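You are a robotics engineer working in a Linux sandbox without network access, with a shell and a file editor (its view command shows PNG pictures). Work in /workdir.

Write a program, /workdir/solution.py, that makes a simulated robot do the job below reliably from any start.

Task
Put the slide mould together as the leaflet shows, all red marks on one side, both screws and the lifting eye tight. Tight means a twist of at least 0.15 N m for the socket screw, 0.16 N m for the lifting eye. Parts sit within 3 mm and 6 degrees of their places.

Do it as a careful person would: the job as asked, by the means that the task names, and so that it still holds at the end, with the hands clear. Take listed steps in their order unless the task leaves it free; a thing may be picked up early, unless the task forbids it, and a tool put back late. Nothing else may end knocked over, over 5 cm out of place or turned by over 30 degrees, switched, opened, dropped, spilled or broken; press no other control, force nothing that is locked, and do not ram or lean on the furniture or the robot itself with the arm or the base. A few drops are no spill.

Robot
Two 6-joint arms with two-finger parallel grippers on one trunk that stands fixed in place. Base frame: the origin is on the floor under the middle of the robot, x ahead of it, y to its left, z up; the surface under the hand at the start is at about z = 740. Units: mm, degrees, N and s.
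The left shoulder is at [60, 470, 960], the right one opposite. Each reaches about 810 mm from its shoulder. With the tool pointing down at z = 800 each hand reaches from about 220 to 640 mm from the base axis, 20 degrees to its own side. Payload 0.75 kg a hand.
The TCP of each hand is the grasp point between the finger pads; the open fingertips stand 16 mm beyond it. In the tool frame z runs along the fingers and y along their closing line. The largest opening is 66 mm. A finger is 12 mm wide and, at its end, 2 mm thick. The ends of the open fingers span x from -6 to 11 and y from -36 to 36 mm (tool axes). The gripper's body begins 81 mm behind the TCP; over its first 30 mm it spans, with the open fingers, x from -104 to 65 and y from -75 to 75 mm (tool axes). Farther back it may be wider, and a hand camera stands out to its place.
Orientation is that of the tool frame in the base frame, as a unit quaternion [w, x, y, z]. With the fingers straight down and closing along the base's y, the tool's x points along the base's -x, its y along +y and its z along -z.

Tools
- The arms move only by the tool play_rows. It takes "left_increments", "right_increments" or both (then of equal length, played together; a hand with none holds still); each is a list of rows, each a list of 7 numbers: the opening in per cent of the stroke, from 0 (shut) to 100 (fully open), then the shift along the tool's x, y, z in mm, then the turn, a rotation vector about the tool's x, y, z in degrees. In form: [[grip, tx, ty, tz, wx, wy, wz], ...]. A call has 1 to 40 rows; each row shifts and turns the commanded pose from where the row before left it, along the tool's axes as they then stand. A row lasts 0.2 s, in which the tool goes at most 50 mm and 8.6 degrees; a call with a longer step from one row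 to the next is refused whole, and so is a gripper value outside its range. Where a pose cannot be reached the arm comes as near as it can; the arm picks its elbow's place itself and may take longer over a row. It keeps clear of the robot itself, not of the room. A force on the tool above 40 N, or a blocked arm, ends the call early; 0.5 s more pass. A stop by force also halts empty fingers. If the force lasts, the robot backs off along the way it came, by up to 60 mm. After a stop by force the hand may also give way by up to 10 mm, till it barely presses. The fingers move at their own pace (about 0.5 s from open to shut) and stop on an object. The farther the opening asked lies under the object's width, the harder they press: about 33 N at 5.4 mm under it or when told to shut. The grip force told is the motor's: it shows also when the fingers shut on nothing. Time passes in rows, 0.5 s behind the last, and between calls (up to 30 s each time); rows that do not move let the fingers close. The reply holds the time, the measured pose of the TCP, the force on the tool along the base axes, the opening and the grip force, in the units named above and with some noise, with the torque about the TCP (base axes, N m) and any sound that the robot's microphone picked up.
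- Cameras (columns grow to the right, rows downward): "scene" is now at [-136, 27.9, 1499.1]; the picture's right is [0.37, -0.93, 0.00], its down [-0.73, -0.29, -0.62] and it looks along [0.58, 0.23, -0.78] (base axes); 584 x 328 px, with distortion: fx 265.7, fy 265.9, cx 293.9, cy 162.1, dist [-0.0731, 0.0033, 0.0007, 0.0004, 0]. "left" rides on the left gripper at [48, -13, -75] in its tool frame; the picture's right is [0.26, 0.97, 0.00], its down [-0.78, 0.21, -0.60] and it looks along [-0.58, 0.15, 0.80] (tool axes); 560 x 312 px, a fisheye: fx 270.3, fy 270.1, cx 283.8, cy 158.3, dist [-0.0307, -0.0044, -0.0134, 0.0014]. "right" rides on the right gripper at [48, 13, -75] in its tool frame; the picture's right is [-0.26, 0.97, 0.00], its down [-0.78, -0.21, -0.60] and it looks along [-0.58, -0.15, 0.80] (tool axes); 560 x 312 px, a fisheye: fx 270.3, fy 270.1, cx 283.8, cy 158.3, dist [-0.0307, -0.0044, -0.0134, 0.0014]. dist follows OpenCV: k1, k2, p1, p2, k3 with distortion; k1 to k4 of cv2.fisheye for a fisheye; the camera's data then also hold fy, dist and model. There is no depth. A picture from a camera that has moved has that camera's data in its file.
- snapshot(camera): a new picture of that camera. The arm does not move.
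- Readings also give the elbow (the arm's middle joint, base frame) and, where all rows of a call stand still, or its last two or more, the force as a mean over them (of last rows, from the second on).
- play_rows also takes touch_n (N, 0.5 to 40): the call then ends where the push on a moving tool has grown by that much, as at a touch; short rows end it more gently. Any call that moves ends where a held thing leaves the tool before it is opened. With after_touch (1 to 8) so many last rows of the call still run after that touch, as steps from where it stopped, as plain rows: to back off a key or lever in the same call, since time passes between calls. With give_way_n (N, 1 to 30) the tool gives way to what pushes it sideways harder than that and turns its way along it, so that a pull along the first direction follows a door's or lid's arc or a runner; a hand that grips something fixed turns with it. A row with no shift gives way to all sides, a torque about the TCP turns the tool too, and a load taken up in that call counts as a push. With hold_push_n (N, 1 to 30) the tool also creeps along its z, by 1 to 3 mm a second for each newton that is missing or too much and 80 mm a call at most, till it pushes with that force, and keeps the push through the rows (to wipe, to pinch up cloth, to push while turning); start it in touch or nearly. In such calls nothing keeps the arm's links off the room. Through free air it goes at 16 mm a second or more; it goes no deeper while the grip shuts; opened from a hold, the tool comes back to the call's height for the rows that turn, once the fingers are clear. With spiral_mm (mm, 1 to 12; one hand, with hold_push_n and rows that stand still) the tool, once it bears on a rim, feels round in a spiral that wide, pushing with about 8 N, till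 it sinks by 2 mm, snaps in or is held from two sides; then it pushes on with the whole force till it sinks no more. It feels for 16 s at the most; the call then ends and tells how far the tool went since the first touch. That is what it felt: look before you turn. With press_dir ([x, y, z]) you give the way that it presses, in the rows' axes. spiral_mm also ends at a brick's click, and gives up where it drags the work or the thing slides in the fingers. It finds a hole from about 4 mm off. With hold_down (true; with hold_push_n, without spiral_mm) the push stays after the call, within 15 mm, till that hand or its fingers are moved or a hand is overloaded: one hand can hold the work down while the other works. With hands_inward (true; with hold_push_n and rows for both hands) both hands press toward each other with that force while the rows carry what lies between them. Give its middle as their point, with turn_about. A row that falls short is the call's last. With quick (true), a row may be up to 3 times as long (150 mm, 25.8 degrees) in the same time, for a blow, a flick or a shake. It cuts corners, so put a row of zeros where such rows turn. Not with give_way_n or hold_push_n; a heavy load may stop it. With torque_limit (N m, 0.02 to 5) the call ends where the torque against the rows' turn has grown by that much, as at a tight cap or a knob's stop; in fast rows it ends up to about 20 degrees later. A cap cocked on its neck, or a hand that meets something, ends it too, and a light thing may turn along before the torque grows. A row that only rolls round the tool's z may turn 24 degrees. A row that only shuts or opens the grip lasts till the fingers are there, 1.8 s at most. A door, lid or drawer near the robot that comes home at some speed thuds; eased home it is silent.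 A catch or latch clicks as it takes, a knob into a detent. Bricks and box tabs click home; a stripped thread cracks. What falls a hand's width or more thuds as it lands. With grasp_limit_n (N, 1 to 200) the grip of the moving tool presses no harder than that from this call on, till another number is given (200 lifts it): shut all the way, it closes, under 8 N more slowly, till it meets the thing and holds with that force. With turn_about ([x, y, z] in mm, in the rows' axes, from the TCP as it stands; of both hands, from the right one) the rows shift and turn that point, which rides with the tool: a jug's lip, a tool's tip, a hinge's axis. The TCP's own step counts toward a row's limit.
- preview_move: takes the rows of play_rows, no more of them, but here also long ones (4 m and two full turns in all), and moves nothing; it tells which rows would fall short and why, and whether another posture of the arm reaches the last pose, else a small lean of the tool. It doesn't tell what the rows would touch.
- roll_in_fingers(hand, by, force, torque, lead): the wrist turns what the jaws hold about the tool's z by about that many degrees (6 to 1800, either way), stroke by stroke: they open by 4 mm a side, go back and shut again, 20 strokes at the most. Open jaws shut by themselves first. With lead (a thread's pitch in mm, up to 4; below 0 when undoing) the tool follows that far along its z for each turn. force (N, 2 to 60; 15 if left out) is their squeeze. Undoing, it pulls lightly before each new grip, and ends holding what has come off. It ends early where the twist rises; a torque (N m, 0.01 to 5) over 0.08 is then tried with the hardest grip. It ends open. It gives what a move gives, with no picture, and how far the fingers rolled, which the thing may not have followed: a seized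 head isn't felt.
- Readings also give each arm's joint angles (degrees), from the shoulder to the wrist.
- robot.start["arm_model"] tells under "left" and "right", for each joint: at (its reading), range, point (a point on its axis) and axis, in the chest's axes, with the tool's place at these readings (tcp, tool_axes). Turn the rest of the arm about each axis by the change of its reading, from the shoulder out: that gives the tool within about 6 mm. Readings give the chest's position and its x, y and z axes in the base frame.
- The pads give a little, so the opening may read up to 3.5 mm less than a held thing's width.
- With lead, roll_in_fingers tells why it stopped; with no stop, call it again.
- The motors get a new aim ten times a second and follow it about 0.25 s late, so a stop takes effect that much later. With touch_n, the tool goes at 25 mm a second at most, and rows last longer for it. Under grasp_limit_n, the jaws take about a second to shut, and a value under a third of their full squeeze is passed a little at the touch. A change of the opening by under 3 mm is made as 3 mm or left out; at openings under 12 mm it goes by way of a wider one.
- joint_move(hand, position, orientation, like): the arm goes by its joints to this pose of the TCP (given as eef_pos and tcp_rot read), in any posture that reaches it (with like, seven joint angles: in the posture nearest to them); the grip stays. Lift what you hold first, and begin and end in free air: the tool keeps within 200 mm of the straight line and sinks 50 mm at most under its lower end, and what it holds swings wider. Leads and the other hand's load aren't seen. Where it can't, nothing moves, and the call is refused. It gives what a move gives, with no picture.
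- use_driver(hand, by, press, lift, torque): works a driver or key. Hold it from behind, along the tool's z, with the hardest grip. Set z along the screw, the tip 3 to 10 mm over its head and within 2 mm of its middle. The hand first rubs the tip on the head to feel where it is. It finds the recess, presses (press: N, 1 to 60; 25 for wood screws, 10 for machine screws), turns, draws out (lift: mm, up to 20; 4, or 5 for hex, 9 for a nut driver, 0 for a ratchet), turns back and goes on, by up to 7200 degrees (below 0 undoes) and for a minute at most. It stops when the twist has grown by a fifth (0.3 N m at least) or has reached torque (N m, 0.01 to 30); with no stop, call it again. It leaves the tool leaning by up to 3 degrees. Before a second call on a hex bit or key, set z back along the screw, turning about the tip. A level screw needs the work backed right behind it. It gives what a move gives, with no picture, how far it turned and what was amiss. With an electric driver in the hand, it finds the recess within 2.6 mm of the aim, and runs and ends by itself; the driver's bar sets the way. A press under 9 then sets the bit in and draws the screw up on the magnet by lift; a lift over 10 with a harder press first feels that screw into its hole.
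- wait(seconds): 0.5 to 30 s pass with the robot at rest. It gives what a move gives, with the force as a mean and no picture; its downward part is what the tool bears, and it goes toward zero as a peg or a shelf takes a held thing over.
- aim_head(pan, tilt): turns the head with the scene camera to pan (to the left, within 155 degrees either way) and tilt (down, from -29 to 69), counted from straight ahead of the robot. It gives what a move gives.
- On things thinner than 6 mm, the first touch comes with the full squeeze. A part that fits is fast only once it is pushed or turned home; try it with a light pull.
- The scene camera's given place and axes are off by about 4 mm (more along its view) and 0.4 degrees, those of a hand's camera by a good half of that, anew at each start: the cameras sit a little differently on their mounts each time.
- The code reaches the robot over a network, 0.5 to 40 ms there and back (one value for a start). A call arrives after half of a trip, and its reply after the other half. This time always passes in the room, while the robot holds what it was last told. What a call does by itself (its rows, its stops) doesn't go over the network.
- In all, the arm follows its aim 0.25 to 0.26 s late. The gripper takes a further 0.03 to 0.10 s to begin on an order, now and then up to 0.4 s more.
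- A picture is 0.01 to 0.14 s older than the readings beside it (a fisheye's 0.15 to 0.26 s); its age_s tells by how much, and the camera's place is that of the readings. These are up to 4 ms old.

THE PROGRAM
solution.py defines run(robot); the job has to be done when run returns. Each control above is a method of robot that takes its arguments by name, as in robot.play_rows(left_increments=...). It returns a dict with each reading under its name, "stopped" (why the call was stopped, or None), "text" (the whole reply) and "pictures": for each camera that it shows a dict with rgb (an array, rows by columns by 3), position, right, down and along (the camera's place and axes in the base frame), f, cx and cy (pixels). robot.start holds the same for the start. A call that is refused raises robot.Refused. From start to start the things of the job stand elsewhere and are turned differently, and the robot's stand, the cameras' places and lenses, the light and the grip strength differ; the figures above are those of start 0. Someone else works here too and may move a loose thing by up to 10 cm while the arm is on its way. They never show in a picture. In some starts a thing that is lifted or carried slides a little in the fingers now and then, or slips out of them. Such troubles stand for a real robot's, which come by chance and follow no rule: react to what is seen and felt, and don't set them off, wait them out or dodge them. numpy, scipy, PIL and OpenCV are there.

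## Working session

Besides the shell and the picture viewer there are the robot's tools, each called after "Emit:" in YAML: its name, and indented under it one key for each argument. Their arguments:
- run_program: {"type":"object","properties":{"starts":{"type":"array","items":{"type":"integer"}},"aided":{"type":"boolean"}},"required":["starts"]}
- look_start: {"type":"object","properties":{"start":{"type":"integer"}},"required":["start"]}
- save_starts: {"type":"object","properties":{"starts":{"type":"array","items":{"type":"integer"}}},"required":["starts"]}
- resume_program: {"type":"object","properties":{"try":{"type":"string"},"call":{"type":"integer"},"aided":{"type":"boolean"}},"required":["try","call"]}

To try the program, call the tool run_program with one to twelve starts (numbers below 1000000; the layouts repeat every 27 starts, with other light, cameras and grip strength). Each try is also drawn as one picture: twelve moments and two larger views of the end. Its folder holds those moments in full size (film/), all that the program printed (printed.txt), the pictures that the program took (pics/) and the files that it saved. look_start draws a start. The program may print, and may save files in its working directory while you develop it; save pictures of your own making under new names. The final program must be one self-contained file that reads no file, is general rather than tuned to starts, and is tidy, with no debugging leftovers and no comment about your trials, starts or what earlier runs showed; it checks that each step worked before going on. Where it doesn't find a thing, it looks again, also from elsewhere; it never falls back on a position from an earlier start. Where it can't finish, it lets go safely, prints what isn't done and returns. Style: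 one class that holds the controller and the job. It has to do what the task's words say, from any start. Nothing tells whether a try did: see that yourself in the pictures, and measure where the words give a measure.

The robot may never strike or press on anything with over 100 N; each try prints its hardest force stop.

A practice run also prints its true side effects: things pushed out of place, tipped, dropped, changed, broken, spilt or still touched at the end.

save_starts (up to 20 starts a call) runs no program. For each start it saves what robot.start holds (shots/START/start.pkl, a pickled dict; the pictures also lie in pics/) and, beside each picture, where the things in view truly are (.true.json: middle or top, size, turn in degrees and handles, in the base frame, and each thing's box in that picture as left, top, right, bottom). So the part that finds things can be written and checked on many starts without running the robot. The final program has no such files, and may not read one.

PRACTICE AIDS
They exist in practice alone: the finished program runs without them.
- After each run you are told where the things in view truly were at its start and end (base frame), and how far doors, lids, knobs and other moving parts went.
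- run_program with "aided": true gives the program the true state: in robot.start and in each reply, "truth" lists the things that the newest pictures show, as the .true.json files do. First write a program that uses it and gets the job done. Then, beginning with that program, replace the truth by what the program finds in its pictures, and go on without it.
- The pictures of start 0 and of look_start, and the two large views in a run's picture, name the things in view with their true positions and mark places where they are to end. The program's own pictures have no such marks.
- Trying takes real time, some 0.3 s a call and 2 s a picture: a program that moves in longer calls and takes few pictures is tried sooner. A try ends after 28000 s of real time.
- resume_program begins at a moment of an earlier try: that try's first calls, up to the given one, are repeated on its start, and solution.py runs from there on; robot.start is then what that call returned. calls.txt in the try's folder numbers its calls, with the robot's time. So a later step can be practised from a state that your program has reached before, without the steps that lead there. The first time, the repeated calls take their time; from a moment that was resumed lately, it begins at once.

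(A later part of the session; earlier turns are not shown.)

```bash
cd /workdir && cat dev/mock.py | head -80; cat dev/g_debug.py
```

```text
# crude kinematic stand-in for the robot, to catch Python errors:  python3 dev/mock.py layout [settings]
import sys,os,subprocess,pickle,time
lay=int(sys.argv[1]);os.chdir('/workdir')
import glob
for f in sorted(glob.glob('src/[a-f]_*.py'))+['dev/g_debug.py']: exec(compile(open(f).read(),os.path.abspath(f),'exec'))
for a in sys.argv[2:]: exec(a)
TR=pickle.load(open('dev/truth.pkl','rb'));T={NAMES.get(k,k):v for k,v in TR[lay].items()}
ST=pickle.load(open('shots/0/start.pkl','rb'));CAM={k:{a:b for a,b in v.items() if a!='rgb'} for k,v in ST['pictures'].items()}
W=[Record(name=k,pose=flat(*T[k][0]['centre'][:2],TABLE,T[k][0]['yaw'])@KINDS[k].rests[0]) for k in ('base','top plate','cavity plate','core','insert','bush','eye')]
t=T['size plug'][0];K=flat(*t['centre'][:2],762,t['yaw'])@flat(-25,50,-22);W+=[Record(name='rack',pose=K)]+[Record(name=n,pose=K@frame(p)) for n,p in RACKED]
COL={'base':(70,70,72),'rack':(200,150,100),'core':(210,170,40),'size plug':(230,200,30),'date plug':(220,90,40),'bush':(60,60,62),'screw':(40,40,42),'eye':(120,120,122),'pin':(140,140,142)}
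def render(data,bodies):
    v=Record(data=data,fisheye=data['model']=='fisheye');P=frame(data['position'],np.array([data['right'],data['down'],data['along']]).T);S=2
    H,Wd=(312,560) if v.fisheye else (328,584);im=np.zeros((H*S,Wd*S,3),np.uint8);im[:]=(165,125,85);items=[]
    def poly(pts,col):
        pts=np.vstack([np.linspace(a,b,6,endpoint=False) for a,b in zip(pts,np.roll(pts,-1,0))]);c=carry(inverse(P),pts)
        if (c[:,2]>3).sum()>2 and (v.fisheye or (c[:,2]>3).all()): cv2.fillPoly(im,[(((project(v,c[c[:,2]>3])+.5)*S-.5)*16).astype(np.int32)],col,cv2.LINE_AA,4)
    for name,sh,pose in sorted(bodies,key=lambda b:(b[0]=='f',carry(b[2],b[1].solids[0].points)[:,2].max())):
        eye=carry(inverse(pose),P[:3,3]);col=np.array((25,25,25) if name=='f' else COL.get(name,(185,185,187)))
        for so in sorted(sh.solids,key=lambda so:-np.linalg.norm(so.points.mean(0)-eye)):
            for pl in so.planes:
                if pl[:3]@eye+pl[3]<=0: continue
                q=so.points[np.abs(so.points@pl[:3]+pl[3])<.05]
                if len(q)<3: continue
                a=unit(np.cross(pl[:3],[.3,.5,.8]));q=q[cv2.convexHull(np.c_[q@a,q@np.cross(pl[:3],a)].astype(np.float32),returnPoints=False)[:,0]]
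                poly(carry(pose,q),(col*(.7+.3*(pose[:3,:3]@pl[:3])[2])).tolist())
        if name in('base','top plate','cavity plate'):
            h={'base':25,'top plate':12,'cavity plate':26}[name];poly(carry(pose,lifted(box(-80,-40.2,-57.8,-50.1),h)),(200,30,30))
            for x,y,r in [(*p,6.4) for p in PIN_HOLES]+[(*p,4.1) for p in SCREW_HOLES]: poly(carry(pose,lifted(circle(x,y,r),h)),(15,15,15))
        if name=='insert':
            for x,r in ((-49,9.2),(-20,3.1),(18,7.2),(52,3.1)): poly(carry(pose,lifted(circle(x,0,r),9)),(90,70,50))
        if name=='washer': poly(carry(pose,lifted(circle(0,0,4.3),1.6)),(60,50,40))
    return cv2.resize(im,(Wd,H),interpolation=cv2.INTER_AREA)
class Mock:
    class Refused(Exception): pass
    def __init__(s):
        s.P={'left':frame((350,49,992),DOWN),'right':frame((423,-322,1033),DOWN)};s.op={'left':66.,'right':66.};s.held={};s.t=0;s.twist={};s.A={'left':new_arm('left',1),'right':new_arm('right',-1)};s.start=s.reply()
    def reply(s,stop=None):
        r=dict(time_s=s.t,stopped=stop,text='taken',pictures={})
        for h,P in s.P.items():
            r.update({h+'_eef_pos':P[:3,3].tolist(),h+'_tcp_rot':np.roll(Rotation.from_matrix(P[:3,:3]).as_quat(),1).tolist(),h+'_opening':s.op[h],h+'_ft_force':[0.,0,0],h+'_torque':[0.,0,0],h+'_joint angles':np.insert(solve(s.A[h],P)[0],2,0)})
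        return r
    def wait(s,seconds): s.t+=seconds;return s.reply()
    def aim_head(s,**k): return s.reply()
    def joint_move(s,hand,position,orientation,like): s.P[hand]=pose_of(position,orientation);return s.reply()
    def snapshot(s,camera):
        d=dict(CAM[camera]);B=[(w.name,SHAPES[w.name],w.pose) for w in W]
        if camera=='scene': P=frame((-130,5,1495),turn(Z*5)@turn(Y*55)@np.array([[0,0,1],[-1,0,0],[0,-1,0.]]))
        else:
            P=s.P[camera]@inverse(pose_of(ST[camera+'_eef_pos'],ST[camera+'_tcp_rot']))@frame(d['position'],np.array([d['right'],d['down'],d['along']]).T);B.append(('f',finger_shape(s.op[camera]),s.P[camera]))
        d.update(position=P[:3,3],right=P[:3,0],down=P[:3,1],along=P[:3,2]);d['rgb']=render(d,B)
        tr=[dict(name=w.name,centre=carry(w.pose,(0,0,26) if w.name=='eye' else KINDS[w.name].middle).round(),yaw=yaw_of(w.pose),tilt=angle_between(w.pose[:3,2],Z),foot_top_z=[round(w.pose[2,3]),0]) for w in W]
        return dict(stopped=None,text='taken',pictures={camera:d},truth=tr)
    def play_rows(s,left_increments=None,right_increments=None,torque_limit=None,**k):
        h='left' if left_increments else 'right';rows=left_increments or right_increments;assert len(rows)<=40
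        for r in rows:
            assert np.linalg.norm(r[1:4])<=50 and np.linalg.norm(r[4:])<=8.6 and 0<=r[0]<=100,r
            s.P[h]=moved(s.P[h],np.array(r[1:],float));s.t+=.2;op=r[0]*.66
            if solve(s.A[h],s.P[h])[1]<0: print('unreachable',len(DBG.calls),solve(s.A[h],s.P[h]))
            if op==0 and h not in s.held and s.op[h]>0:
                c=carry(s.P[h],(3.5,0,12));C=[(np.linalg.norm(carry(w.pose@g.pose,(3.5,0,12))-c)+angle_between((w.pose@g.pose)[:3,2],s.P[h][:3,2])/10*(not KINDS[w.name].round),i,g.width) for i,w in enumerate(W) for g in KINDS[w.name].grasps]
                d,i,wd=min(C)
                if d<9 and len(rows)==3: s.held[h]=(W[i],inverse(s.P[h])@W[i].pose);s.op[h]=wd-1
            if op>0 and h in s.held:
                w=s.held.pop(h)[0]
                for n,se in STEPS+[('eye',EYE_STAND)]:
                    Q=W[0].pose@se.place
                    if n==w.name and np.linalg.norm((Q-w.pose)[:2,3])<6: w.pose=flat(*Q[:3,3],yaw_of(w.pose if se.spins else Q))
                if id(w) in s.twist: w.pose=flat(*w.pose[:2,3],TABLE+(62 if w.name=='eye' else 24)-min(s.twist[id(w)]/360*1.25,10 if w.name=='eye' else 4.4),yaw_of(w.pose))
            if h in s.held:
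                w,H=s.held[h];w.pose=s.P[h]@H
                if torque_limit:
                    s.twist[id(w)]=s.twist.get(id(w),0)+r[6]
                    if s.twist[id(w)]>(2700 if w.name=='eye' else 1270): return s.reply('torque')
            else: s.op[h]=op
        s.t+=.5;return s.reply()
os.makedirs('/tmp/mock%d'%lay,exist_ok=True);os.chdir('/tmp/mock%d'%lay);os.system('rm -rf dbg');STROKELOOK=False
run(Mock())
import pickle,os,time,traceback
np.set_printoptions(precision=2,suppress=True,linewidth=200)
NAMES={'mould base':'base','tread insert':'insert','last core':'core','parts rack':'rack','guide pin':'pin','socket screw':'screw','sprue bush':'bush','lifting eye':'eye'}
DBG=Record(out=None,calls=[],truth={},T={},n=0,lags=[],views=[],summary=[],trouble=0)
def wrap(a): return (a+180)%360-180
def _log(s,*a):
    if DBG.out is None: DBG.out=open('out.txt','w');os.makedirs('dbg',exist_ok=True)
    print('%d'%len(DBG.calls),*[('%.2f'%x if isinstance(x,(float,np.floating)) else np.array(x) if isinstance(x,list) and x and isinstance(x[0],float) else x) for x in a],file=DBG.out,flush=True)
    if a[0]=='TROUBLE':
        DBG.summary.append('%d:%s'%(len(DBG.calls),str(a[1])[:60]));DBG.trouble+=1
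        pickle.dump(dict(things=[(t.name,t.pose,t.on and t.on.name,t.place) for t in s.things],wall=s.wall,clutter=s.clutter,offside=s.offside,arms=[(a.root,a.zeros) for a in s.arms]),open('dbg/state%d.pkl'%len(DBG.calls),'wb')) if 'no way' in str(a[1]) or 'no room' in str(a[1]) else 0
        if DBG.trouble>MAXTROUBLE: raise KeyboardInterrupt
def _record(s,tool,o,r):
    DBG.calls.append((tool,o,{k:v for k,v in r.items() if k not in('pictures','text')}))
    if r.get('truth'):
        DBG.T={}
        for t in r['truth']: DBG.T.setdefault(NAMES.get(t['name'],t['name']),[]).append(t)
        DBG.truth.update(DBG.T)
    ex=[l for l in r['text'].split('\n') if not l.startswith(('left_','right_','time_s','chest','head pan','taken','stops so far')) and 'allow a turn' not in l]
    if ex: s.log('  !',' | '.join(ex).replace('; the commanded pose is now the measured one',''))
def _truth(name,p):
    L=DBG.T.get(name,[])
    if not L: return 'T?'
    t=min(L,key=lambda t:np.linalg.norm(np.array(t['centre'])-p));return t
def _cmp(thing,pose):
    c=middle_of(thing,pose) if thing.name!='eye' else carry(pose,(0,0,26));t=_truth(thing.name,c)
    if t=='T?': return t
    return 'dT %s yaw %d tilt %d foot %d(%d)'%((c-t['centre'])[:2].round(1),0 if thing.kind.round else wrap(yaw_of(pose)-t['yaw']),t['tilt'],t['foot_top_z'][0]-740,pose[2,3]-740)
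def _draw(v,bodies,name,others=(),tinted=False):
    s=2;im=cv2.resize((255*(np.asarray(v.data['rgb'])/255.)**.8).astype(np.uint8),None,fx=s,fy=s,interpolation=cv2.INTER_CUBIC)
    for b in bodies:
        e=visible(v,b,list(bodies)+list(others))
        if not len(e): continue
        _,px,n=trace(v,b.pose,e);o,st=match(v.tint_slopes if tinted else v.slopes,px,n,e[:,6],.8)
        for p,oo,ss in zip(px,o,st): cv2.circle(im,tuple(np.round(((p+.5)*s-.5)*16).astype(int)),14,(0,255,0) if abs(oo)<1 and ss>.15 else (255,0,255),-1,cv2.LINE_AA,4)
    im=im[::-1,::-1] if v.fisheye else im
    cv2.imwrite('dbg/%04d_%s.jpg'%(len(DBG.calls),name.replace(' ','')),im[...,::-1],[cv2.IMWRITE_JPEG_QUALITY,88])
def _note_fit(s,what,v,thing,f):
    s.log(' ',what,thing.name,f.score,f.seen if len(f.seen)<3 else sum(f.seen),step_between(thing.pose,f.pose) if thing.pose is not None else '',_cmp(thing,f.pose))
    _draw(v,[new_body(thing.shape,f.pose)]+[new_body(r.shape,f.pose@r.place) for r in s.riders(thing)],what+'_'+thing.name,s.near(f.pose[:3,3],thing),thing.name=='eye' and f.pose[2,3]<770)
def _note_guesses(s,v,thing,G):
    s.log('  guesses',thing.name,'hand' if v.fisheye else 'scene',' '.join('(%d,%d %d e%d c%d)'%(*middle_of(thing,g.pose)[:2],yaw_of(g.pose),g.score*100,g.colour*100) for g in G[:5]),_cmp(thing,G[0].pose) if G else '')
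    if G: _draw(v,[new_body(thing.shape,g.pose) for g in G[:1]],'guess_'+thing.name,(),thing.name=='eye')
def _note_hold(s,v,arm,b):
    P=s.tool(arm)@b.pose;pv=frame(arm.grasp.middle);s.log('  hold',arm.part.name,b.score,b.seen,step_between(pv,b.pose@inverse(arm.hold)@pv),'tilt %.1f'%angle_between(P[:3,2],Z),_cmp(arm.part,P))
    _draw(v,[new_body(arm.part.shape,b.pose)],'hold_'+arm.part.name)
def _note_view(s,arm,v):
    DBG.views.append(dict(call=len(DBG.calls),arm=arm.name,data={k:x for k,x in v.data.items() if k!='rgb'},tool=s.tool(arm),mount=arm.mount.copy(),opening=arm.opening_read,part=arm.part and arm.part.name,hold=arm.hold,joints=s.joints(arm),
        things=[(t.name,t.pose,t.on and t.on.name,t.place) for t in s.things],T=DBG.T))
def _note_lag(s,arm,q,run,free):
    if free: DBG.lags.append((arm.name,q,run,s.joints(arm)-arm.aim,s.joints(arm)-q,arm.load and (arm.load.place,arm.load.mass)))
def _note_route(s,part,r):
    G=r.start@r.grasp.pose;H=r.end@r.grasp.pose
    s.log('ROUTE t=%d'%s.now['time_s'],part.name,r.arm.name,'grasp',r.number,'cost %.1f'%r.cost,'lean %d->%d'%(angle_between(G[:3,2],-Z),angle_between(H[:3,2],-Z)),r.start[:3,3].round(),'->',r.end[:3,3].round(),'seat' if r.seat else 'table')
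def _note_calibration(s):
    for a in s.arms: s.log('zeros',a.name,a.zeros,step_between(a.told.root,a.root))
def _note_world(s):
    for t in s.things[:8]:
        DBG.T=DBG.truth;s.log('world',t.name,None if t.pose is None else (t.pose[:2,3].round(),_cmp(t,t.pose)))
def _rel(s,part):
    c=middle_of(part) if part.name!='eye' else carry(part.pose,(0,0,26));t=_truth(part.name,c);B=DBG.truth.get('base')
    if t=='T?' or not B: return None
    B=flat(*B[0]['centre'][:2],TABLE,B[0]['yaw']);return carry(inverse(B),t['centre'])[:2]-carry(inverse(s.base.pose),c)[:2],t['foot_top_z'][0]-part.pose[2,3],t['tilt']
def _note_done(s,part,h):
    r=_rel(s,part);s.log('DONE' if part.done else 'NOTHOME',part.name,h,_cmp(part,part.pose),r and r[0])
    if part.done and r and (np.linalg.norm(r[0])>3.5 or r[2]>3 or abs(r[1])>2.5): DBG.summary.append('%d:BAD %s %s'%(len(DBG.calls),part.name,r))
    if not part.done: DBG.summary.append('%d:NOTHOME %s'%(len(DBG.calls),part.name))
    if part.name==STOPAFTER and all(t.done for t in s.things if t.name==part.name): raise KeyboardInterrupt
def _note_stroke(s,arm,part,turned,angle,width,stop,poses):
    s.log('  stroke %d +%d of %d'%(turned,angle,10*len(poses)-10),'w',width,'stop' if stop else '','err',(s.tool(arm)-poses[-1])[:3,3] if not stop else '','tq',s.reading(arm,'torque'),'F',s.reading(arm,'ft_force'),'w',s.reading(arm,'opening'))
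    if STROKELOOK: s.call('snapshot',camera=arm.name);t=_truth(part.name,s.tool(arm)[:3,3]);s.log('     ',t if t=='T?' else (t['centre'],t['yaw'],t['tilt'],t['foot_top_z']))
for _k,_v in list(globals().items()):
    if _k in('_log','_record') or _k.startswith('_note_'): setattr(MouldJob,_k[1:],_v)
MAXTROUBLE,STOPAFTER,STROKELOOK=5,None,True
def run(robot):
    s=MouldJob(robot);t=time.process_time()
    try: s.run()
    except KeyboardInterrupt: pass
    except Exception: s.log(traceback.format_exc());print('CRASH',traceback.format_exc()[-300:])
    finally:
        print('t=%d cpu=%d done=%d'%(s.now['time_s'],time.process_time()-t,sum(t.done for t in s.things)),'; '.join(DBG.summary)[:700])
        pickle.dump(dict(calls=DBG.calls,views=DBG.views,lags=DBG.lags),open('log.pkl','wb'))
```

```bash
cd /workdir && (time timeout 560 python3 dev/mock.py 12 "MAXTROUBLE=8" 2>&1 | tail -15) 2>&1; grep -E "TROUBLE|DONE|NOTHOME|Error" /tmp/mock12/out.txt | cut -c1-160 | tail -30
```

```text
/workdir/src/e_plan.py:226: RuntimeWarning: overflow encountered in multiply
  free=cv2.distanceTransform((~taken).astype(np.uint8), cv2.DIST_L2, 3) * CELL)
CRASH 
                             ~~~~~~~~~^^^^^^^^^^^^^^^^^^^^^^^^^^^^^^^^^^^^^^^^^^^^^^^^^^^^^^^^^^^^^^
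  File "/workdir/src/f_job.py", line 55, in call
    reply = getattr(self.robot, tool)(**options)
            ~~~~~~~^^^^^^^^^^^^^^^^^^
AttributeError: 'Mock' object has no attribute 'preview_move'

t=110 cpu=12 done=0 

real	0m14.423s
user	0m15.159s
sys	0m0.385s
AttributeError: 'Mock' object has no attribute 'preview_move'
```

```bash
cd /workdir && cat src/e_plan.py | head -c 29500
```

```text
# ---------------------------------------------------------------- parts and how to hold them

PAD = 3.5
TIPS = np.array([(-1.4, 0, 16), (8.7, 0, 16)])
HOVER = 72.0
HOP_COST = 10.0


def finger_points(opening):
    """Points on the outside of both fingers, in the tool frame."""
    blade = [(x, opening / 2 + y, 16 - up) for up in (0, 3, 7, 13, 22, 36, 58)
             for x in np.linspace(-1.4 - 0.35 * up, 8.7 + 0.19 * up, 3 + up // 12) for y in (0, 1 + 0.42 * up)]
    knuckle = [(x, opening / 2 + 25, z) for x, z in ((28, -50), (0, -60), (-33, -70))]
    return np.vstack([np.array(blade + knuckle) * (1, side, 1) for side in (1, -1)])


def body_points():
    """Points on the gripper's body, camera and wrist, in the tool frame."""
    face = grid(np.linspace(-104, 65, 9), np.linspace(-75, 75, 8), -81).reshape(-1, 3)
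    rim = face[(np.abs(face[:, 1]) == 75) | (face[:, 0] == -104) | (face[:, 0] == 65)][::2]
    camera = [(x, y, z) for x, z in ((45, -70), (70, -105), (75, -130)) for y in (-35, 0, 35)]
    return np.vstack([face, rim - 30 * Z, camera] + [lifted(circle(0, 0, 50, 8), z) for z in (-160, -220)])


def new_grasp(point, azimuth, lean, width, floor=None, play=14, cost=0.0, depth=4.0, pad=PAD):
    """A pose of the tool in a part's frame: the pads meet at point, or with their tips at the height floor.

    The tool leans about its closing line. play is how much wider than the part the jaws open.
    held is the tool's pose once the part hangs in the fingers."""
    axes = turn(Z * azimuth) @ turn(-Y * lean) @ DOWN
    pose = frame(np.array(point, float) - axes @ (pad, 0, 16 - depth), axes)
    if floor is not None:
        pose = raised(pose, floor - carry(pose, TIPS)[:, 2].min())
    opening = min(STROKE, width + play)
    return Record(pose=pose, held=pose, width=width, opening=opening, cost=cost, floor=floor,
                  short=max(0, -(floor or 0)), middle=np.array([pad, 0, 16 - depth]),
                  fingers=np.vstack([finger_points(opening), finger_points(width)[::3]]),
                  snug=finger_points(width + 4))


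def upright_grasps(point, width, floor, scale, most, azimuths=(0,), cost=0.0, leans=None, **options):
    """Grasps from above with leans up to most; the risk of a lean grows with its square over scale."""
    return [new_grasp((*point, 0), azimuth, lean, width, floor, cost=cost + (lean / scale) ** 2, **options)
            for azimuth in azimuths for lean in leans or range(-most, most + 1, 6)]


def lying_grasps(height, width, azimuths=(0,), leans=(-130, -110, -90, -70, -50, 50, 70, 90, 110, 130), cost=30.0,
                 **options):
    """Grasps across a part that lies on its side."""
    return [new_grasp((0, 0, height), azimuth, lean, width, cost=cost, **options)
            for azimuth in azimuths for lean in leans]


def off_centre(grasps, aside, cost):
    """The same grasps with the jaws set aside along their closing line, so that they draw the part to them as they shut."""
    return [Record(**{**vars(grasp), 'pose': grasp.pose @ frame(aside * Y), 'cost': grasp.cost + cost}) for grasp in grasps]


def wall_grasps(side):
    """Grasps on a long wall of the cavity plate, whose weight will wedge it askew between the fingers.

    The best are set askew from the start; the others keep the hand farther in over the plate."""
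    wall = frame((3.5, 43.7 * side, 13))
    askew = shifted(wall, 1.5 * side * Y) @ frame(axes=turn(Z * 6 * side) @ turn(-X * 7 * side)) @ inverse(wall)
    droop = wall @ frame(axes=turn(-X * 2 * side)) @ inverse(wall)
    grasps = []
    for grasp, wide in zip(*(upright_grasps(wall[:2, 3], 34.5, 1, 5, 18, (0, 180), play=play) for play in (14, 32))):
        pose = askew @ grasp.pose
        grasp.pose = raised(pose, 0.6 - carry(pose, grasp.fingers)[:, 2].min())
        grasp.held = wide.held = droop @ grasp.pose
        grasp.cost += 2 * (pose[0, 0] < 0)
        grasps += [grasp] + off_centre([wide], -12 * side * np.sign(pose[1, 1]), 6 + 2 * (pose[0, 0] < 0))
    return grasps


def on_side(height, angle, middle):
    """The pose on the table of a part that lies on its side."""
    return frame((0, 0, height), turn(X * angle)) @ frame((0, 0, -middle))


def make_kinds():
    """Each kind of part: its colour, mass, grasps and the ways in which it can rest on the table."""
    kinds = {}

    def add(name, colour, grasps=(), rests=(np.eye(4),), round_=False, mass=0.0):
        shape = SHAPES[name]
        points = np.vstack([solid.points for solid in shape.solids])
        kinds[name] = Record(name=name, shape=shape, colour=colour, grasps=grasps, rests=rests, round=round_,
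                             mass=mass, marks=[marks_of(shape, colour, rest) for rest in rests],
                             points=points, middle=(points.min(0) + points.max(0)) / 2, large=np.ptp(points[:, 0]) > 100,
                             rim=np.vstack([points, shape.edges[::4, :3]]), crown=Z * points[:, 2].max(), deck=0, sure=0.5, plain=0.3)

    both, upright = (0, 180), np.eye(4)
    add('base', 'grey')
    add('rack', 'any')
    across = upright_grasps((-5, 0), 52, 2, 9, 30, both)
    add('insert', 'light', across + off_centre(across, 4.5, 6) + off_centre(across, -4.5, 6)
        + upright_grasps((-65.4, 0), 19.2, 1.5, 14, 30, (90, 270), 12, play=10), mass=0.15)
    add('core', 'yellow', upright_grasps((0, 0), 42, 3, 9, 24, both, play=17)
        + upright_grasps((0, 0), 42, 1.5, 9, 0, both, leans=(-48, -42, -36, -30, 30, 36, 42, 48), play=17), mass=0.68)
    add('top plate', 'light', upright_grasps((3, 0), 56, 13.5, 8, 24, both), mass=1.08)
    add('cavity plate', 'light', wall_grasps(1) + wall_grasps(-1), mass=1.39)
    add('pin', 'any', upright_grasps((0, 0), 12, 40, 9, 42) + lying_grasps(36, 12, depth=2),
        (upright, on_side(6, 90, 30)), True)
    add('screw', 'dark', upright_grasps((0, 0), 13, 45.5, 8, 30) + lying_grasps(49, 13, depth=2),
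        (upright, on_side(5.4, 86.8, 25)), True)
    add('washer', 'grey', upright_grasps((0, 0), 16, -2.5, 8, 30) + upright_grasps((0, 0), 16, 0, 4, 24, cost=2),
        round_=True)
    for name, colour, width in (('size plug', 'yellow', 18), ('date plug', 'red', 14)):
        add(name, colour, upright_grasps((0, 0), width, 6.2, 7, 24, cost=1) + upright_grasps((0, 0), width, 2, 9, 30)
            + lying_grasps(7, width, depth=2), (upright, on_side(width / 2, 90, 5)), True)
    add('bush', 'dark', upright_grasps((0, 0), 24, 14, 10, 60) + lying_grasps(19, 24),
        (upright, on_side(12, 90, 15), on_side(12.75, 180, 12.75)), True)
    fallen = on_side(8, 101, 26)
    add('eye', 'grey', upright_grasps((0, 0), 7.6, 37, 12, 30, both, play=22)
        + lying_grasps(33, 36, (270,), range(51, 152, 10), 0, depth=5)
        + lying_grasps(33, 36, (90,), range(-151, -50, 10), 0, depth=5), (fallen,))
    for angle in range(-15, 200, 15):
        tube = carry(fallen, (13.2 * np.cos(np.radians(angle)), 0, 33 + 13.2 * np.sin(np.radians(angle))))
        for grasp in upright_grasps(tube[:2], 9.4, max(0.5, tube[2] - 5), 14, 0, (90 - angle, 270 - angle), 3,
                                    (-24, -12, 0, 12, 24, 34, 41, 45, 49), play=11):
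            grasp.pose = inverse(fallen) @ grasp.pose
            kinds['eye'].grasps.append(grasp)

    kinds['rack'].deck = 22
    for name, height in (('base', 25), ('cavity plate', 26), ('top plate', 12)):
        kinds[name].deck = height
        kinds[name].marks[0].append(('red', 0.3, lifted(np.linspace((-76, -54), (-44, -54), 8), height)))
    kinds['base'].marks[0].append(('light', -0.3, kinds['base'].marks[0][0][2][:20]))
    kinds['cavity plate'].marks[0].append(('grey', -0.4, lifted(np.linspace((-50, 0), (50, 0), 10), 20)))
    kinds['cavity plate'].crown = np.array([0, 44, 26])
    kinds['core'].crown[0] = DOME[0]
    kinds['core'].plain = 0.15
    kinds['eye'].sure = 0.4
    ring, hole, rim = (carry(fallen, np.insert(circle(0, 33, radius, 16), 1, 0, 1)) for radius in (14, 5, 24))
    stem = carry(fallen, [(0, 0, 2), (0, 0, 5), (0, 0, 8), (-7, 0, 13), (7, 0, 13)])
    beside = np.vstack([rim[:11], rim[14:], carry(fallen, [(-11, 0, 2), (11, 0, 2), (0, 0, -6)])])
    kinds['eye'].marks = [[('grey', 0.65, ring), ('grey', 0.35, stem), ('grey', -0.2, hole), ('grey', -0.4, beside),
                           ('grey', -0.6, lifted(circle(0, 0, 37), 4))]]
    kinds['washer'].marks[0][0] = ('grey', 1.0, lifted(circle(0, 0, 6.1), 1.6))
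    kinds['washer'].marks[0].append(('grey', -0.3, lifted(circle(0, 0, 1.5, 5), 0)))
    kinds['rack'].marks = [[('dark', 0.2, np.array([(25, 0, 22), (75, 0, 22)]))]]
    return kinds


def new_seat(x, y, z, entry, short=0.0, spins=False, tight=False, thread=0.0):
    """A part's place on the base. It first meets the rim entry above that place, and is let go short above it.

    spins: it may face any way. tight: the jaws have little room. thread: how far it is screwed in from there."""
    return Record(place=frame((x, y, z)), entry=entry, short=short, spins=spins, tight=tight, thread=thread)


KINDS = make_kinds()
BODY_POINTS = body_points()
RACKED = ([('pin', (x, 50, 4)) for x in (-75, -25, 25, 75)] + [('screw', (x, 0, 4)) for x in (-75, -25)]
          + [('washer', (x, -52, 30)) for x in (-75, -25)] + [('size plug', (25, -50, 22)), ('date plug', (75, -50, 22))])
STEPS = ([('insert', new_seat(0, 0, 25, 8)), ('size plug', new_seat(-49, 0, 25, 9, 4, True)),
          ('date plug', new_seat(18, 0, 25, 9, 4, True))]
         + [('pin', new_seat(x, y, 5, 20, 0, True)) for x, y in PIN_HOLES]
         + [('cavity plate', new_seat(0, 0, 25, 43, 6)), ('core', new_seat(0, 0, 42, 6.5, tight=True)),
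            ('top plate', new_seat(0, 0, 51, 17)), ('eye', new_seat(*EYE_HOLE, 57.5, 5.5, 0, True, thread=5.5)),
            ('bush', new_seat(*BUSH_HOLE, 52, 11, 0, True))]
         + [('washer', new_seat(x, y, 63, 0, 0, True)) for x, y in SCREW_HOLES]
         + [('screw', new_seat(x, y, 24, 40.6, 0, True, thread=4.4)) for x, y in SCREW_HOLES])
EYE_STAND = new_seat(*BUSH_HOLE, 52, 11, 0, True)

# ---------------------------------------------------------------- room

CELL = 2.0
MAP_X, MAP_Y = np.arange(0, 900, CELL), np.arange(-700, 850, CELL)
TRUNK_FRONT, TRUNK_TOP = 152.0, 872.0
TRUNK_GUARD = np.array([(x, side * y, -63) for x, y in ((75, 0), (45, 72), (0, 95), (-40, 78), (-45, 0)) for side in (1, -1)])
SWEEP = [np.array([x, y, TABLE]) for y in (-250, -50, 150, 350, 520) for x in (310, 530)]


def disc(diameter):
    cells = 2 * int(round(diameter / CELL / 2)) + 1
    return cv2.getStructuringElement(cv2.MORPH_ELLIPSE, (cells, cells))


def cells_of(points):
    return (np.clip(np.round((points[..., 0] - MAP_X[0]) / CELL), 0, len(MAP_X) - 1).astype(int),
            np.clip(np.round((points[..., 1] - MAP_Y[0]) / CELL), 0, len(MAP_Y) - 1).astype(int))


def outline_of(points):
    return cv2.convexHull(np.c_[cells_of(points)[::-1]].astype(np.int32))


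def table_map(view, known):
    """What the scene picture shows besides the table and known bodies: wide areas, and all of it."""
    strange = sample(view, view.colours['any'] * uncovered(view, known), grid(MAP_X, MAP_Y, TABLE + 4)) > 0.5
    strange = strange.astype(np.uint8)
    for body in known:
        cv2.fillConvexPoly(strange, outline_of(carry(body.pose, body.kind.points)), 0)
    wide = cv2.morphologyEx(cv2.morphologyEx(strange, cv2.MORPH_CLOSE, disc(8)), cv2.MORPH_OPEN, disc(56))
    return wide > 0, strange > 0


def back_wall(wide):
    """Heights over the table of the leaflets, which lean back from where the bare table ends."""
    behind = wide & (np.cumsum(~wide & (MAP_X > TRUNK_FRONT)[:, None], 0) * CELL > 200)
    behind = cv2.morphologyEx(np.maximum.accumulate(behind, 0).astype(np.uint8), cv2.MORPH_OPEN, np.ones((1, 61)))
    return np.minimum(270, np.cumsum(behind, 0) * CELL * 1.5 + 10 * behind)


def heights_of(bodies, wall):
    """A height map of the leaflets and some bodies."""
    tops = (TABLE + wall).astype(np.float32)
    for body in bodies:
        for solid in body.shape.solids:
            points = carry(body.pose, solid.points)
            layer = np.zeros_like(tops)
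            cv2.fillConvexPoly(layer, outline_of(points), points[:, 2].max())
            np.maximum(tops, layer, out=tops)
    return tops


def new_room(bodies, wall, clutter):
    """Height maps of all that stands about, grown a little (near), more (wide) and much (far).

    free tells how far each place is from anything, known or not."""
    tops = heights_of(bodies, wall)
    taken = (tops > TABLE + 0.5) | (cv2.dilate(clutter.astype(np.uint8), np.ones((31, 31))) > 0)
    return Record(near=cv2.dilate(tops, disc(4)), wide=cv2.dilate(tops, disc(12)), far=cv2.dilate(tops, np.ones((21, 21))),
                  free=cv2.distanceTransform((~taken).astype(np.uint8), cv2.DIST_L2, 3) * CELL)


def headroom(tops, poses, points):
    """For each pose, how high the lowest of the points is over a height map."""
    there = spread_over(poses, points)
    return (there[..., 2] - tops[cells_of(there)]).min(-1)


def trunk_gap(poses, points=TRUNK_GUARD):
    """For each pose, how far the points keep from the robot's trunk."""
    there = spread_over(poses, points)
    return np.maximum(there[..., 0] - TRUNK_FRONT, there[..., 2] - TRUNK_TOP).min(-1)


def clearance(room, poses, points):
    """For each pose of the tool, how far the points are over all that stands about, and the hand from the trunk."""
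    return np.minimum(headroom(room.wide, poses, points), np.minimum(trunk_gap(poses, points), trunk_gap(poses)))


def posture_costs(arm, tools):
    """How awkward each pose of the tool is for an arm; infinite where it is out of reach."""
    joints, spare = solve(arm, tools)
    cost = (4 * ramp(spare, 30, 6) + 3 * ramp(joints[..., 4], 35, 15) + 3 * ramp(np.abs(joints[..., 3]), 70, 160)
            + np.abs(joints[..., 5]) / 180 + 3 * ramp(np.abs(joints[..., 5]), 145, 165))
    good = (spare > 5) & (joints[..., 4] > 15) & (joints[..., 4] < 119) & (np.abs(joints[..., [3, 5]]) < 165).all(-1)
    return np.where(good, cost, np.inf)


def tool_costs(arm, room, tools, fingers, rise, tight=False):
    """The risk of having the tool at each of many poses, from which it must be able to rise."""
    costs = np.where(tools[:, 2, 2] < -0.4, posture_costs(arm, tools), np.inf)
    reached = np.flatnonzero(np.isfinite(costs))
    tools = tools[reached]
    sunk = -headroom(room.near, tools, fingers) - (6 if tight else 0)
    gap = headroom(room.wide, tools, BODY_POINTS)
    bad = (spread_over(tools, fingers)[..., 2].min(-1) < TABLE - 0.6) | (sunk > 4.5) | (gap < -3)
    bad |= (solve(arm, frame(rise * Z) @ tools)[1] < 3) | (trunk_gap(tools) < -5)
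    extra = (4 * np.clip(sunk - 0.6, 0, None) + 2 * (headroom(room.wide, tools, fingers) < -0.6)
             + 3 * np.clip(5 - gap, 0, None) + 2 * (headroom(room.far, tools, BODY_POINTS) < 10)
             + 8 * ramp(trunk_gap(tools), 12, -5))
    costs[reached] += np.where(bad, np.inf, extra)
    return costs


def grasp_costs(arm, room, poses, grasp, seat, putting):
    """The risk of taking or putting a part with a grasp at each of many poses, on the table or in a seat."""
    if putting and seat and seat.thread and (grasp.floor is None or grasp.floor < 30):
        return np.full(len(poses), np.inf)
    tools = poses @ (grasp.held if putting else grasp.pose)
    tools[:, 2, 3] += max(seat.short if seat else 0, grasp.short) if putting else 0
    tight = bool(seat and seat.tight)
    return tool_costs(arm, room, tools, grasp.snug if tight else grasp.fingers, max(45, seat.entry + 25 if seat else 0), tight)


def spins_of(pose, step=15):
    return np.array([pose @ flat(0, 0, 0, angle) for angle in range(0, 360, step)])


def new_station(poses, seat=None, cost=0.0):
    """A place for a part, with all the poses that are as good as each other there."""
    return Record(poses=np.array(poses), seat=seat, cost=cost)


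def table_stations(kind, room, rests, *remotenesses):
    """Free places on the table where a part can be put down on its way: the best by each measure of remoteness."""
    places = grid(np.arange(240, 560, 15), np.arange(-400, 640, 15), TABLE).reshape(-1, 3)
    free = room.free[cells_of(places)]
    narrow = np.ptp(kind.points[:, 1]) / 2
    places, free = places[free > narrow + 7], free[free > narrow + 7]
    chosen = []
    for remoteness in remotenesses:
        most = len(chosen) + 14
        for index in np.argsort(remoteness(places) - 1.5 * np.minimum(free, narrow + 40)):
            if len(chosen) < most and all(np.linalg.norm(places[index] - other) > 28 for other in chosen):
                chosen.append(places[index])
    stations = []
    for rest in rests:
        spinning = kind.round and abs(rest[2, 2]) > 0.9
        for place in chosen:
            for yaw in [0] if spinning else range(0, 360, 15):
                pose = flat(*place, yaw) @ rest
                gap = room.free[cells_of(carry(pose, kind.rim))].min()
                if gap > 6:
                    poses = spins_of(pose, 15 if spinning else 90) if kind.round else [pose]
                    stations.append(new_station(poses, cost=4 * ramp(gap, 35, 6)))
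    return stations


def distance_from(*points, least=0):
    """A measure of remoteness: how far places are from the farthest of some points, or least if that is more."""
    return lambda places: np.max([np.linalg.norm(places[:, :2] - point[:2], axis=1) for point in points], 0).clip(least)


def stations_for(kind, pose, arms, room):
    """Where a part may be put down: between the arms, or a plate near where it lies; the core by the left arm, too."""
    left, right = (arm.root[:3, 3] for arm in arms)
    if kind.name.endswith('plate'):
        return table_stations(kind, room, kind.rests, distance_from(pose[:3, 3]))
    further = [distance_from(left, right + 140 * Y), distance_from(left, least=380)] if kind.name == 'core' else []
    return table_stations(kind, room, kind.rests[:1], distance_from(left, right, least=450), *further)


def load_of(kind, hold):
    return Record(place=carry(hold, kind.middle), mass=kind.mass)


def slides_of(room, rim):
    """The shifts over the table for which a part with this rim has room."""
    shifts = np.array([[turn(Z * angle) @ X * length for length in range(10, 160, 10)] for angle in range(0, 360, 15)])
    gaps = room.free[cells_of(shifts[:, :, None] + rim)].min(-1)
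    return shifts[np.minimum.accumulate(gaps, 1) >= min(6, room.free[cells_of(rim)].min())]


def best_slide(arm, room, tool):
    """The shift over the table that best eases the lifting of the part which the tool has just gripped."""
    shifts = np.vstack([0 * Z, slides_of(room, carry(tool @ arm.hold, arm.part.kind.rim))])
    tools = np.array([shifted(tool, shift) for shift in shifts])
    costs = np.maximum(strain(arm, tools, arm.load), LIFTABLE - 0.7) + np.linalg.norm(shifts, axis=1) / 500
    costs[1:] += tool_costs(arm, room, tools[1:], arm.grasp.snug, 45) / 30
    return shifts[costs.argmin()]


def slide_relief(kind, room, station, arm):
    """About how much strain (N m) sliding a part from a station can take off an arm's shoulder."""
    pose = station.poses[0]
    inward = unit((arm.root - pose)[:3, 3] * (1, 1, 0))
    return 0 if station.seat else 0.02 * np.max(slides_of(room, carry(pose, kind.rim)) @ inward, initial=0)


def best_routes(kind, arms, room, stations):
    """For each arm and grasp that can take a part at the first station, the first hop on its least risky way to the last."""
    options = [(arm, number, grasp) for arm in arms for number, grasp in enumerate(kind.grasps)]
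    costs = np.full((len(stations), len(options)), np.inf)
    choice = np.zeros(costs.shape, int)
    groups = {}
    for index, station in enumerate(stations):
        groups.setdefault((index > 0, id(station.seat), len(station.poses)), []).append(index)
    for members in groups.values():
        poses = np.concatenate([stations[index].poses for index in members])
        for column, (arm, _, grasp) in enumerate(options):
            table = grasp_costs(arm, room, poses, grasp, stations[members[0]].seat, members[0] > 0)
            table = table.reshape(len(members), -1)
            costs[members, column], choice[members, column] = table.min(1), table.argmin(1)
    fee = np.array([HOP_COST + grasp.cost for _, _, grasp in options])
    leaving = costs.copy()
    leaving[1:, [grasp.short > 0 for _, _, grasp in options]] = np.inf
    relief = {arm.name: slide_relief(kind, room, stations[0], arm) for arm in arms}
    for column, (arm, _, grasp) in enumerate(options if kind.mass > 0.5 else []):
        tools = np.array([station.poses[index] for station, index in zip(stations, choice[:, column])]) @ grasp.held
        torques = strain(arm, tools, load_of(kind, inverse(grasp.held)))
        torques[0] -= relief[arm.name]
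        leaving[:, column] += 5 * ramp(torques, LIFTABLE - 1, LIFTABLE) + 50 * ramp(torques, LIFTABLE, LIFTABLE + 2)
    remaining = np.full(len(stations), np.inf)
    for _ in range(5):
        remaining[0], remaining[-1] = np.inf, 0
        arrivals = costs + (remaining + [station.cost for station in stations])[:, None]
        totals = leaving + fee + arrivals.min(0)
        remaining = totals.min(1)
    return [Record(arm=arm, number=number, grasp=grasp, cost=totals[0, column], seat=stations[end].seat,
                   start=stations[0].poses[choice[0, column]], end=stations[end].poses[choice[end, column]])
            for column, ((arm, number, grasp), end) in enumerate(zip(options, arrivals.argmin(0)))
            if np.isfinite(totals[0, column])]


# ---------------------------------------------------------------- ways through the air


def bulk(arm):
    """Points, in the tool frame, on the hand and on what it holds."""
    held = [carry(arm.hold, arm.part.kind.points[::1 + len(arm.part.kind.points) // 200])] if arm.part else []
    return np.vstack([finger_points(arm.opening_read if arm.part else arm.opening)[::2], BODY_POINTS] + held)


def raised_all(poses, height):
    return frame(height * Z) @ poses


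def way_to(arm, room, start, end):
    """Joint angles for a way from one pose of the tool to another: up, across and down again."""
    points = bulk(arm)
    far = np.linalg.norm((start - end)[:2, 3]) > 130
    heavy = bool(arm.load and arm.load.mass > 0.5)
    wanted = 35 if arm.part and arm.part.kind.large else 14
    best = None
    for level in (80, 110, 140, 180, 230) if far else (0, 40, 80, 110, 140, 180):
        ends = [within_reach(arm, raised(pose, max(0, TABLE + level - carry(pose, points)[:, 2].min())), 8)
                if carry(pose, points)[:, 2].min() < TABLE + level - 3 else pose for pose in (start, end)]
        joints, spare = solve(arm, np.array(ends))
        if spare.min() < 0:
            continue
        change = joints[1] - joints[0]
        count = int(np.abs(change * (1, 1, 1, 0.7, 0.7, 0.6)).max() / (2.2 if heavy else 3.6)) + 2
        share = (0.5 - 0.5 * np.cos(np.linspace(0, np.pi, count + 1)))[1:, None]
        for lead in (0, 1, -1):
            across = joints[0] + change * (share + lead * share * (1 - share) * (1, -1, -1, 0, -1, 0))
            gaps = clearance(room, np.array(ends + [pose_at(arm, angles) for angles in across]), points)
            gap = min(gaps[2:].min() - min(wanted, gaps[:2].min() - 4), 0) - 0.01 * max(0, wanted - gaps[:2].min()) * far
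            if best is None or gap > best[0]:
                best = gap, ends, across
        if best[0] == 0:
            break
    if best is None:
        raise RuntimeError(f'the {arm.name} arm cannot reach there')
    _, ends, across = best
    up = [joint_path(arm, straight(arm, start, ends[0], 18))] if ends[0] is not start else []
    down = [joint_path(arm, straight(arm, ends[1], end, 18))] if ends[1] is not end else []
    return np.vstack(up + [across] + down)


def longest_run(costs, most):
    """First and last index of the cheapest stretch of finite costs, at most so long; longer is much better."""
    best = (np.inf, 0, 0)
    for first in range(len(costs)):
        for last in range(first + 3, min(len(costs), first + most + 1)):
            stretch = costs[first:last + 1]
            best = min(best, (stretch.max() / 2 + stretch.mean() + 90 / (last - first), first, last))
    return best


def strokes_at(arm, room, foot, eye):
    """Poses of the tool, ten degrees apart and clockwise, for a stroke on a screw or the eye that starts at foot.

    They are at the height for its last turns; fall is how much higher they are for its first.
    On a screw the closing line stays level. The eye's round bar lets the tool roll about a leaning axis."""
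    radial = heading(foot - arm.root[:3, 3])
    opening, best = (48 if eye else 19), None
    for lean in range(0, 37, 6) if eye else range(-36, 37, 6):
        if eye:
            leaning = turn(Z * radial) @ turn(-Y * lean) @ DOWN
            turns = [leaning @ turn(Z * roll) for roll in range(-180, 181, 10)]
            poses = np.array([frame(foot + 41.5 * Z - axes @ (2.5, 0, 6), axes) for axes in turns])
        else:
            hold = new_grasp((0, 0, 0), 0, lean, 13, 43.3).pose
            poses = np.array([flat(*foot, radial - angle) @ hold for angle in range(-180, 181, 10)])
        cost, first, last = longest_run(tool_costs(arm, room, poses, finger_points(opening), 20), 19 if eye else 15)
        if eye and last - first < 19:
            continue
        if np.isfinite(cost) and (best is None or cost + (lean / 9) ** 2 < best.cost):
            best = Record(arm=arm, cost=cost + (lean / 9) ** 2, poses=poses[first:last + 1], opening=opening, lean=lean,
                          width=7.6 if eye else 13, fall=4.5 if eye else 2.5)
    return best


def first_stroke(arm, room, start, foot):
    """Joint angles that turn a firmly held part clockwise about its own upright axis, as far as there is room."""
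    poses = np.array([flat(*foot, -angle) @ frame(-foot) @ start for angle in range(0, 181, 10)])
    joints, spare = solve(arm, poses)
    good = (spare > 4) & (headroom(room.near, poses, BODY_POINTS) > 2) & (np.abs(joints[:, 5] - joints[0, 5]) < 200)
    return joints[:max(1, np.argmin(np.r_[good, False]))]


def way_back(arm, start, poses):
    """Joint angles that take the open fingers back along a stroke, to its first pose."""
    joints = joint_path(arm, poses)
    here = joint_path(arm, [start])[0]
    nearest = np.abs(joints[:, 5] - here[5]).argmin()
    count = int(np.abs(joints[nearest] - here).max() / 8) + 1
    middle = carry(poses[nearest], (PAD, 0, 12))
    lead_in = [pose_at(arm, here + (joints[nearest] - here) * (index + 1) / count) for index in range(count)]
    lead_in = [shifted(pose, middle - carry(pose, (PAD, 0, 12))) for pose in lead_in[:-1]]
    return np.vstack(([joint_path(arm, lead_in)] if lead_in else []) + [joints[nearest::-1]])


def sweep_of(arm, start, end):
    """By how many degrees the tool has turned clockwise, seen from above, between two sets of joint angles."""
    headings = [heading(pose_at(arm, start + (end - start) * share)[:3, 1]) for share in np.linspace(0, 1, 6)]
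    return -sum((b - a + 180) % 360 - 180 for a, b in zip(headings, headings[1:]))
```

```bash
cd /workdir && sed -i "s/    def aim_head(s,\*\*k): return s.reply()/    def aim_head(s,**k): return s.reply()\n    def preview_move(s,**k): return dict(text='taken',stopped=None)/" dev/mock.py && (time timeout 570 python3 dev/mock.py 12 "MAXTROUBLE=8" 2>&1 | tail -15) 2>&1; grep -E "TROUBLE|DONE|NOTHOME|Error" /tmp/mock12/out.txt | cut -c1-160 | tail -30
```

```text
/workdir/src/e_plan.py:226: RuntimeWarning: overflow encountered in multiply
  free=cv2.distanceTransform((~taken).astype(np.uint8), cv2.DIST_L2, 3) * CELL)
Stopped: the eye could not be put in its place. Not done: eye, bush, washer, washer, screw, screw.
t=873 cpu=63 done=10 

real	1m5.163s
user	1m5.333s
sys	0m0.576s
95 DONE insert -0.16 dT [-3.1 -1.2] yaw 0 tilt 0 foot 25(25) [0. 0.]
145 DONE size plug -12.25 dT [-3.  -1.4] yaw 0 tilt 0 foot 25(25) [-0.19  0.37]
196 DONE date plug -12.17 dT [-2.7 -1.1] yaw 0 tilt 0 foot 25(25) [-0.11 -0.14]
242 DONE pin 0.65 dT [-2.6 -1.2] yaw 0 tilt 0 foot 5(5) [-0.51 -0.07]
288 DONE pin 0.13 dT [-2.8 -1.1] yaw 0 tilt 0 foot 5(5) [-0.3   0.25]
315 DONE pin 0.41 dT [-2.8 -0.2] yaw 0 tilt 0 foot 5(5) [ 0.3  -0.25]
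365 DONE pin 0.02 dT [-3.5 -0.8] yaw 0 tilt 0 foot 5(5) [0.51 0.07]
398 DONE cavity plate -0.34 dT [-2.7 -0.8] yaw 0 tilt 0 foot 25(25) [-0.  0.]
458 DONE core -12.12 dT [-2.8 -0.6] yaw 0 tilt 0 foot 42(42) [0. 0.]
490 DONE top plate -0.73 dT [-3.1 -0.9] yaw 0 tilt 0 foot 51(51) [0. 0.]
```

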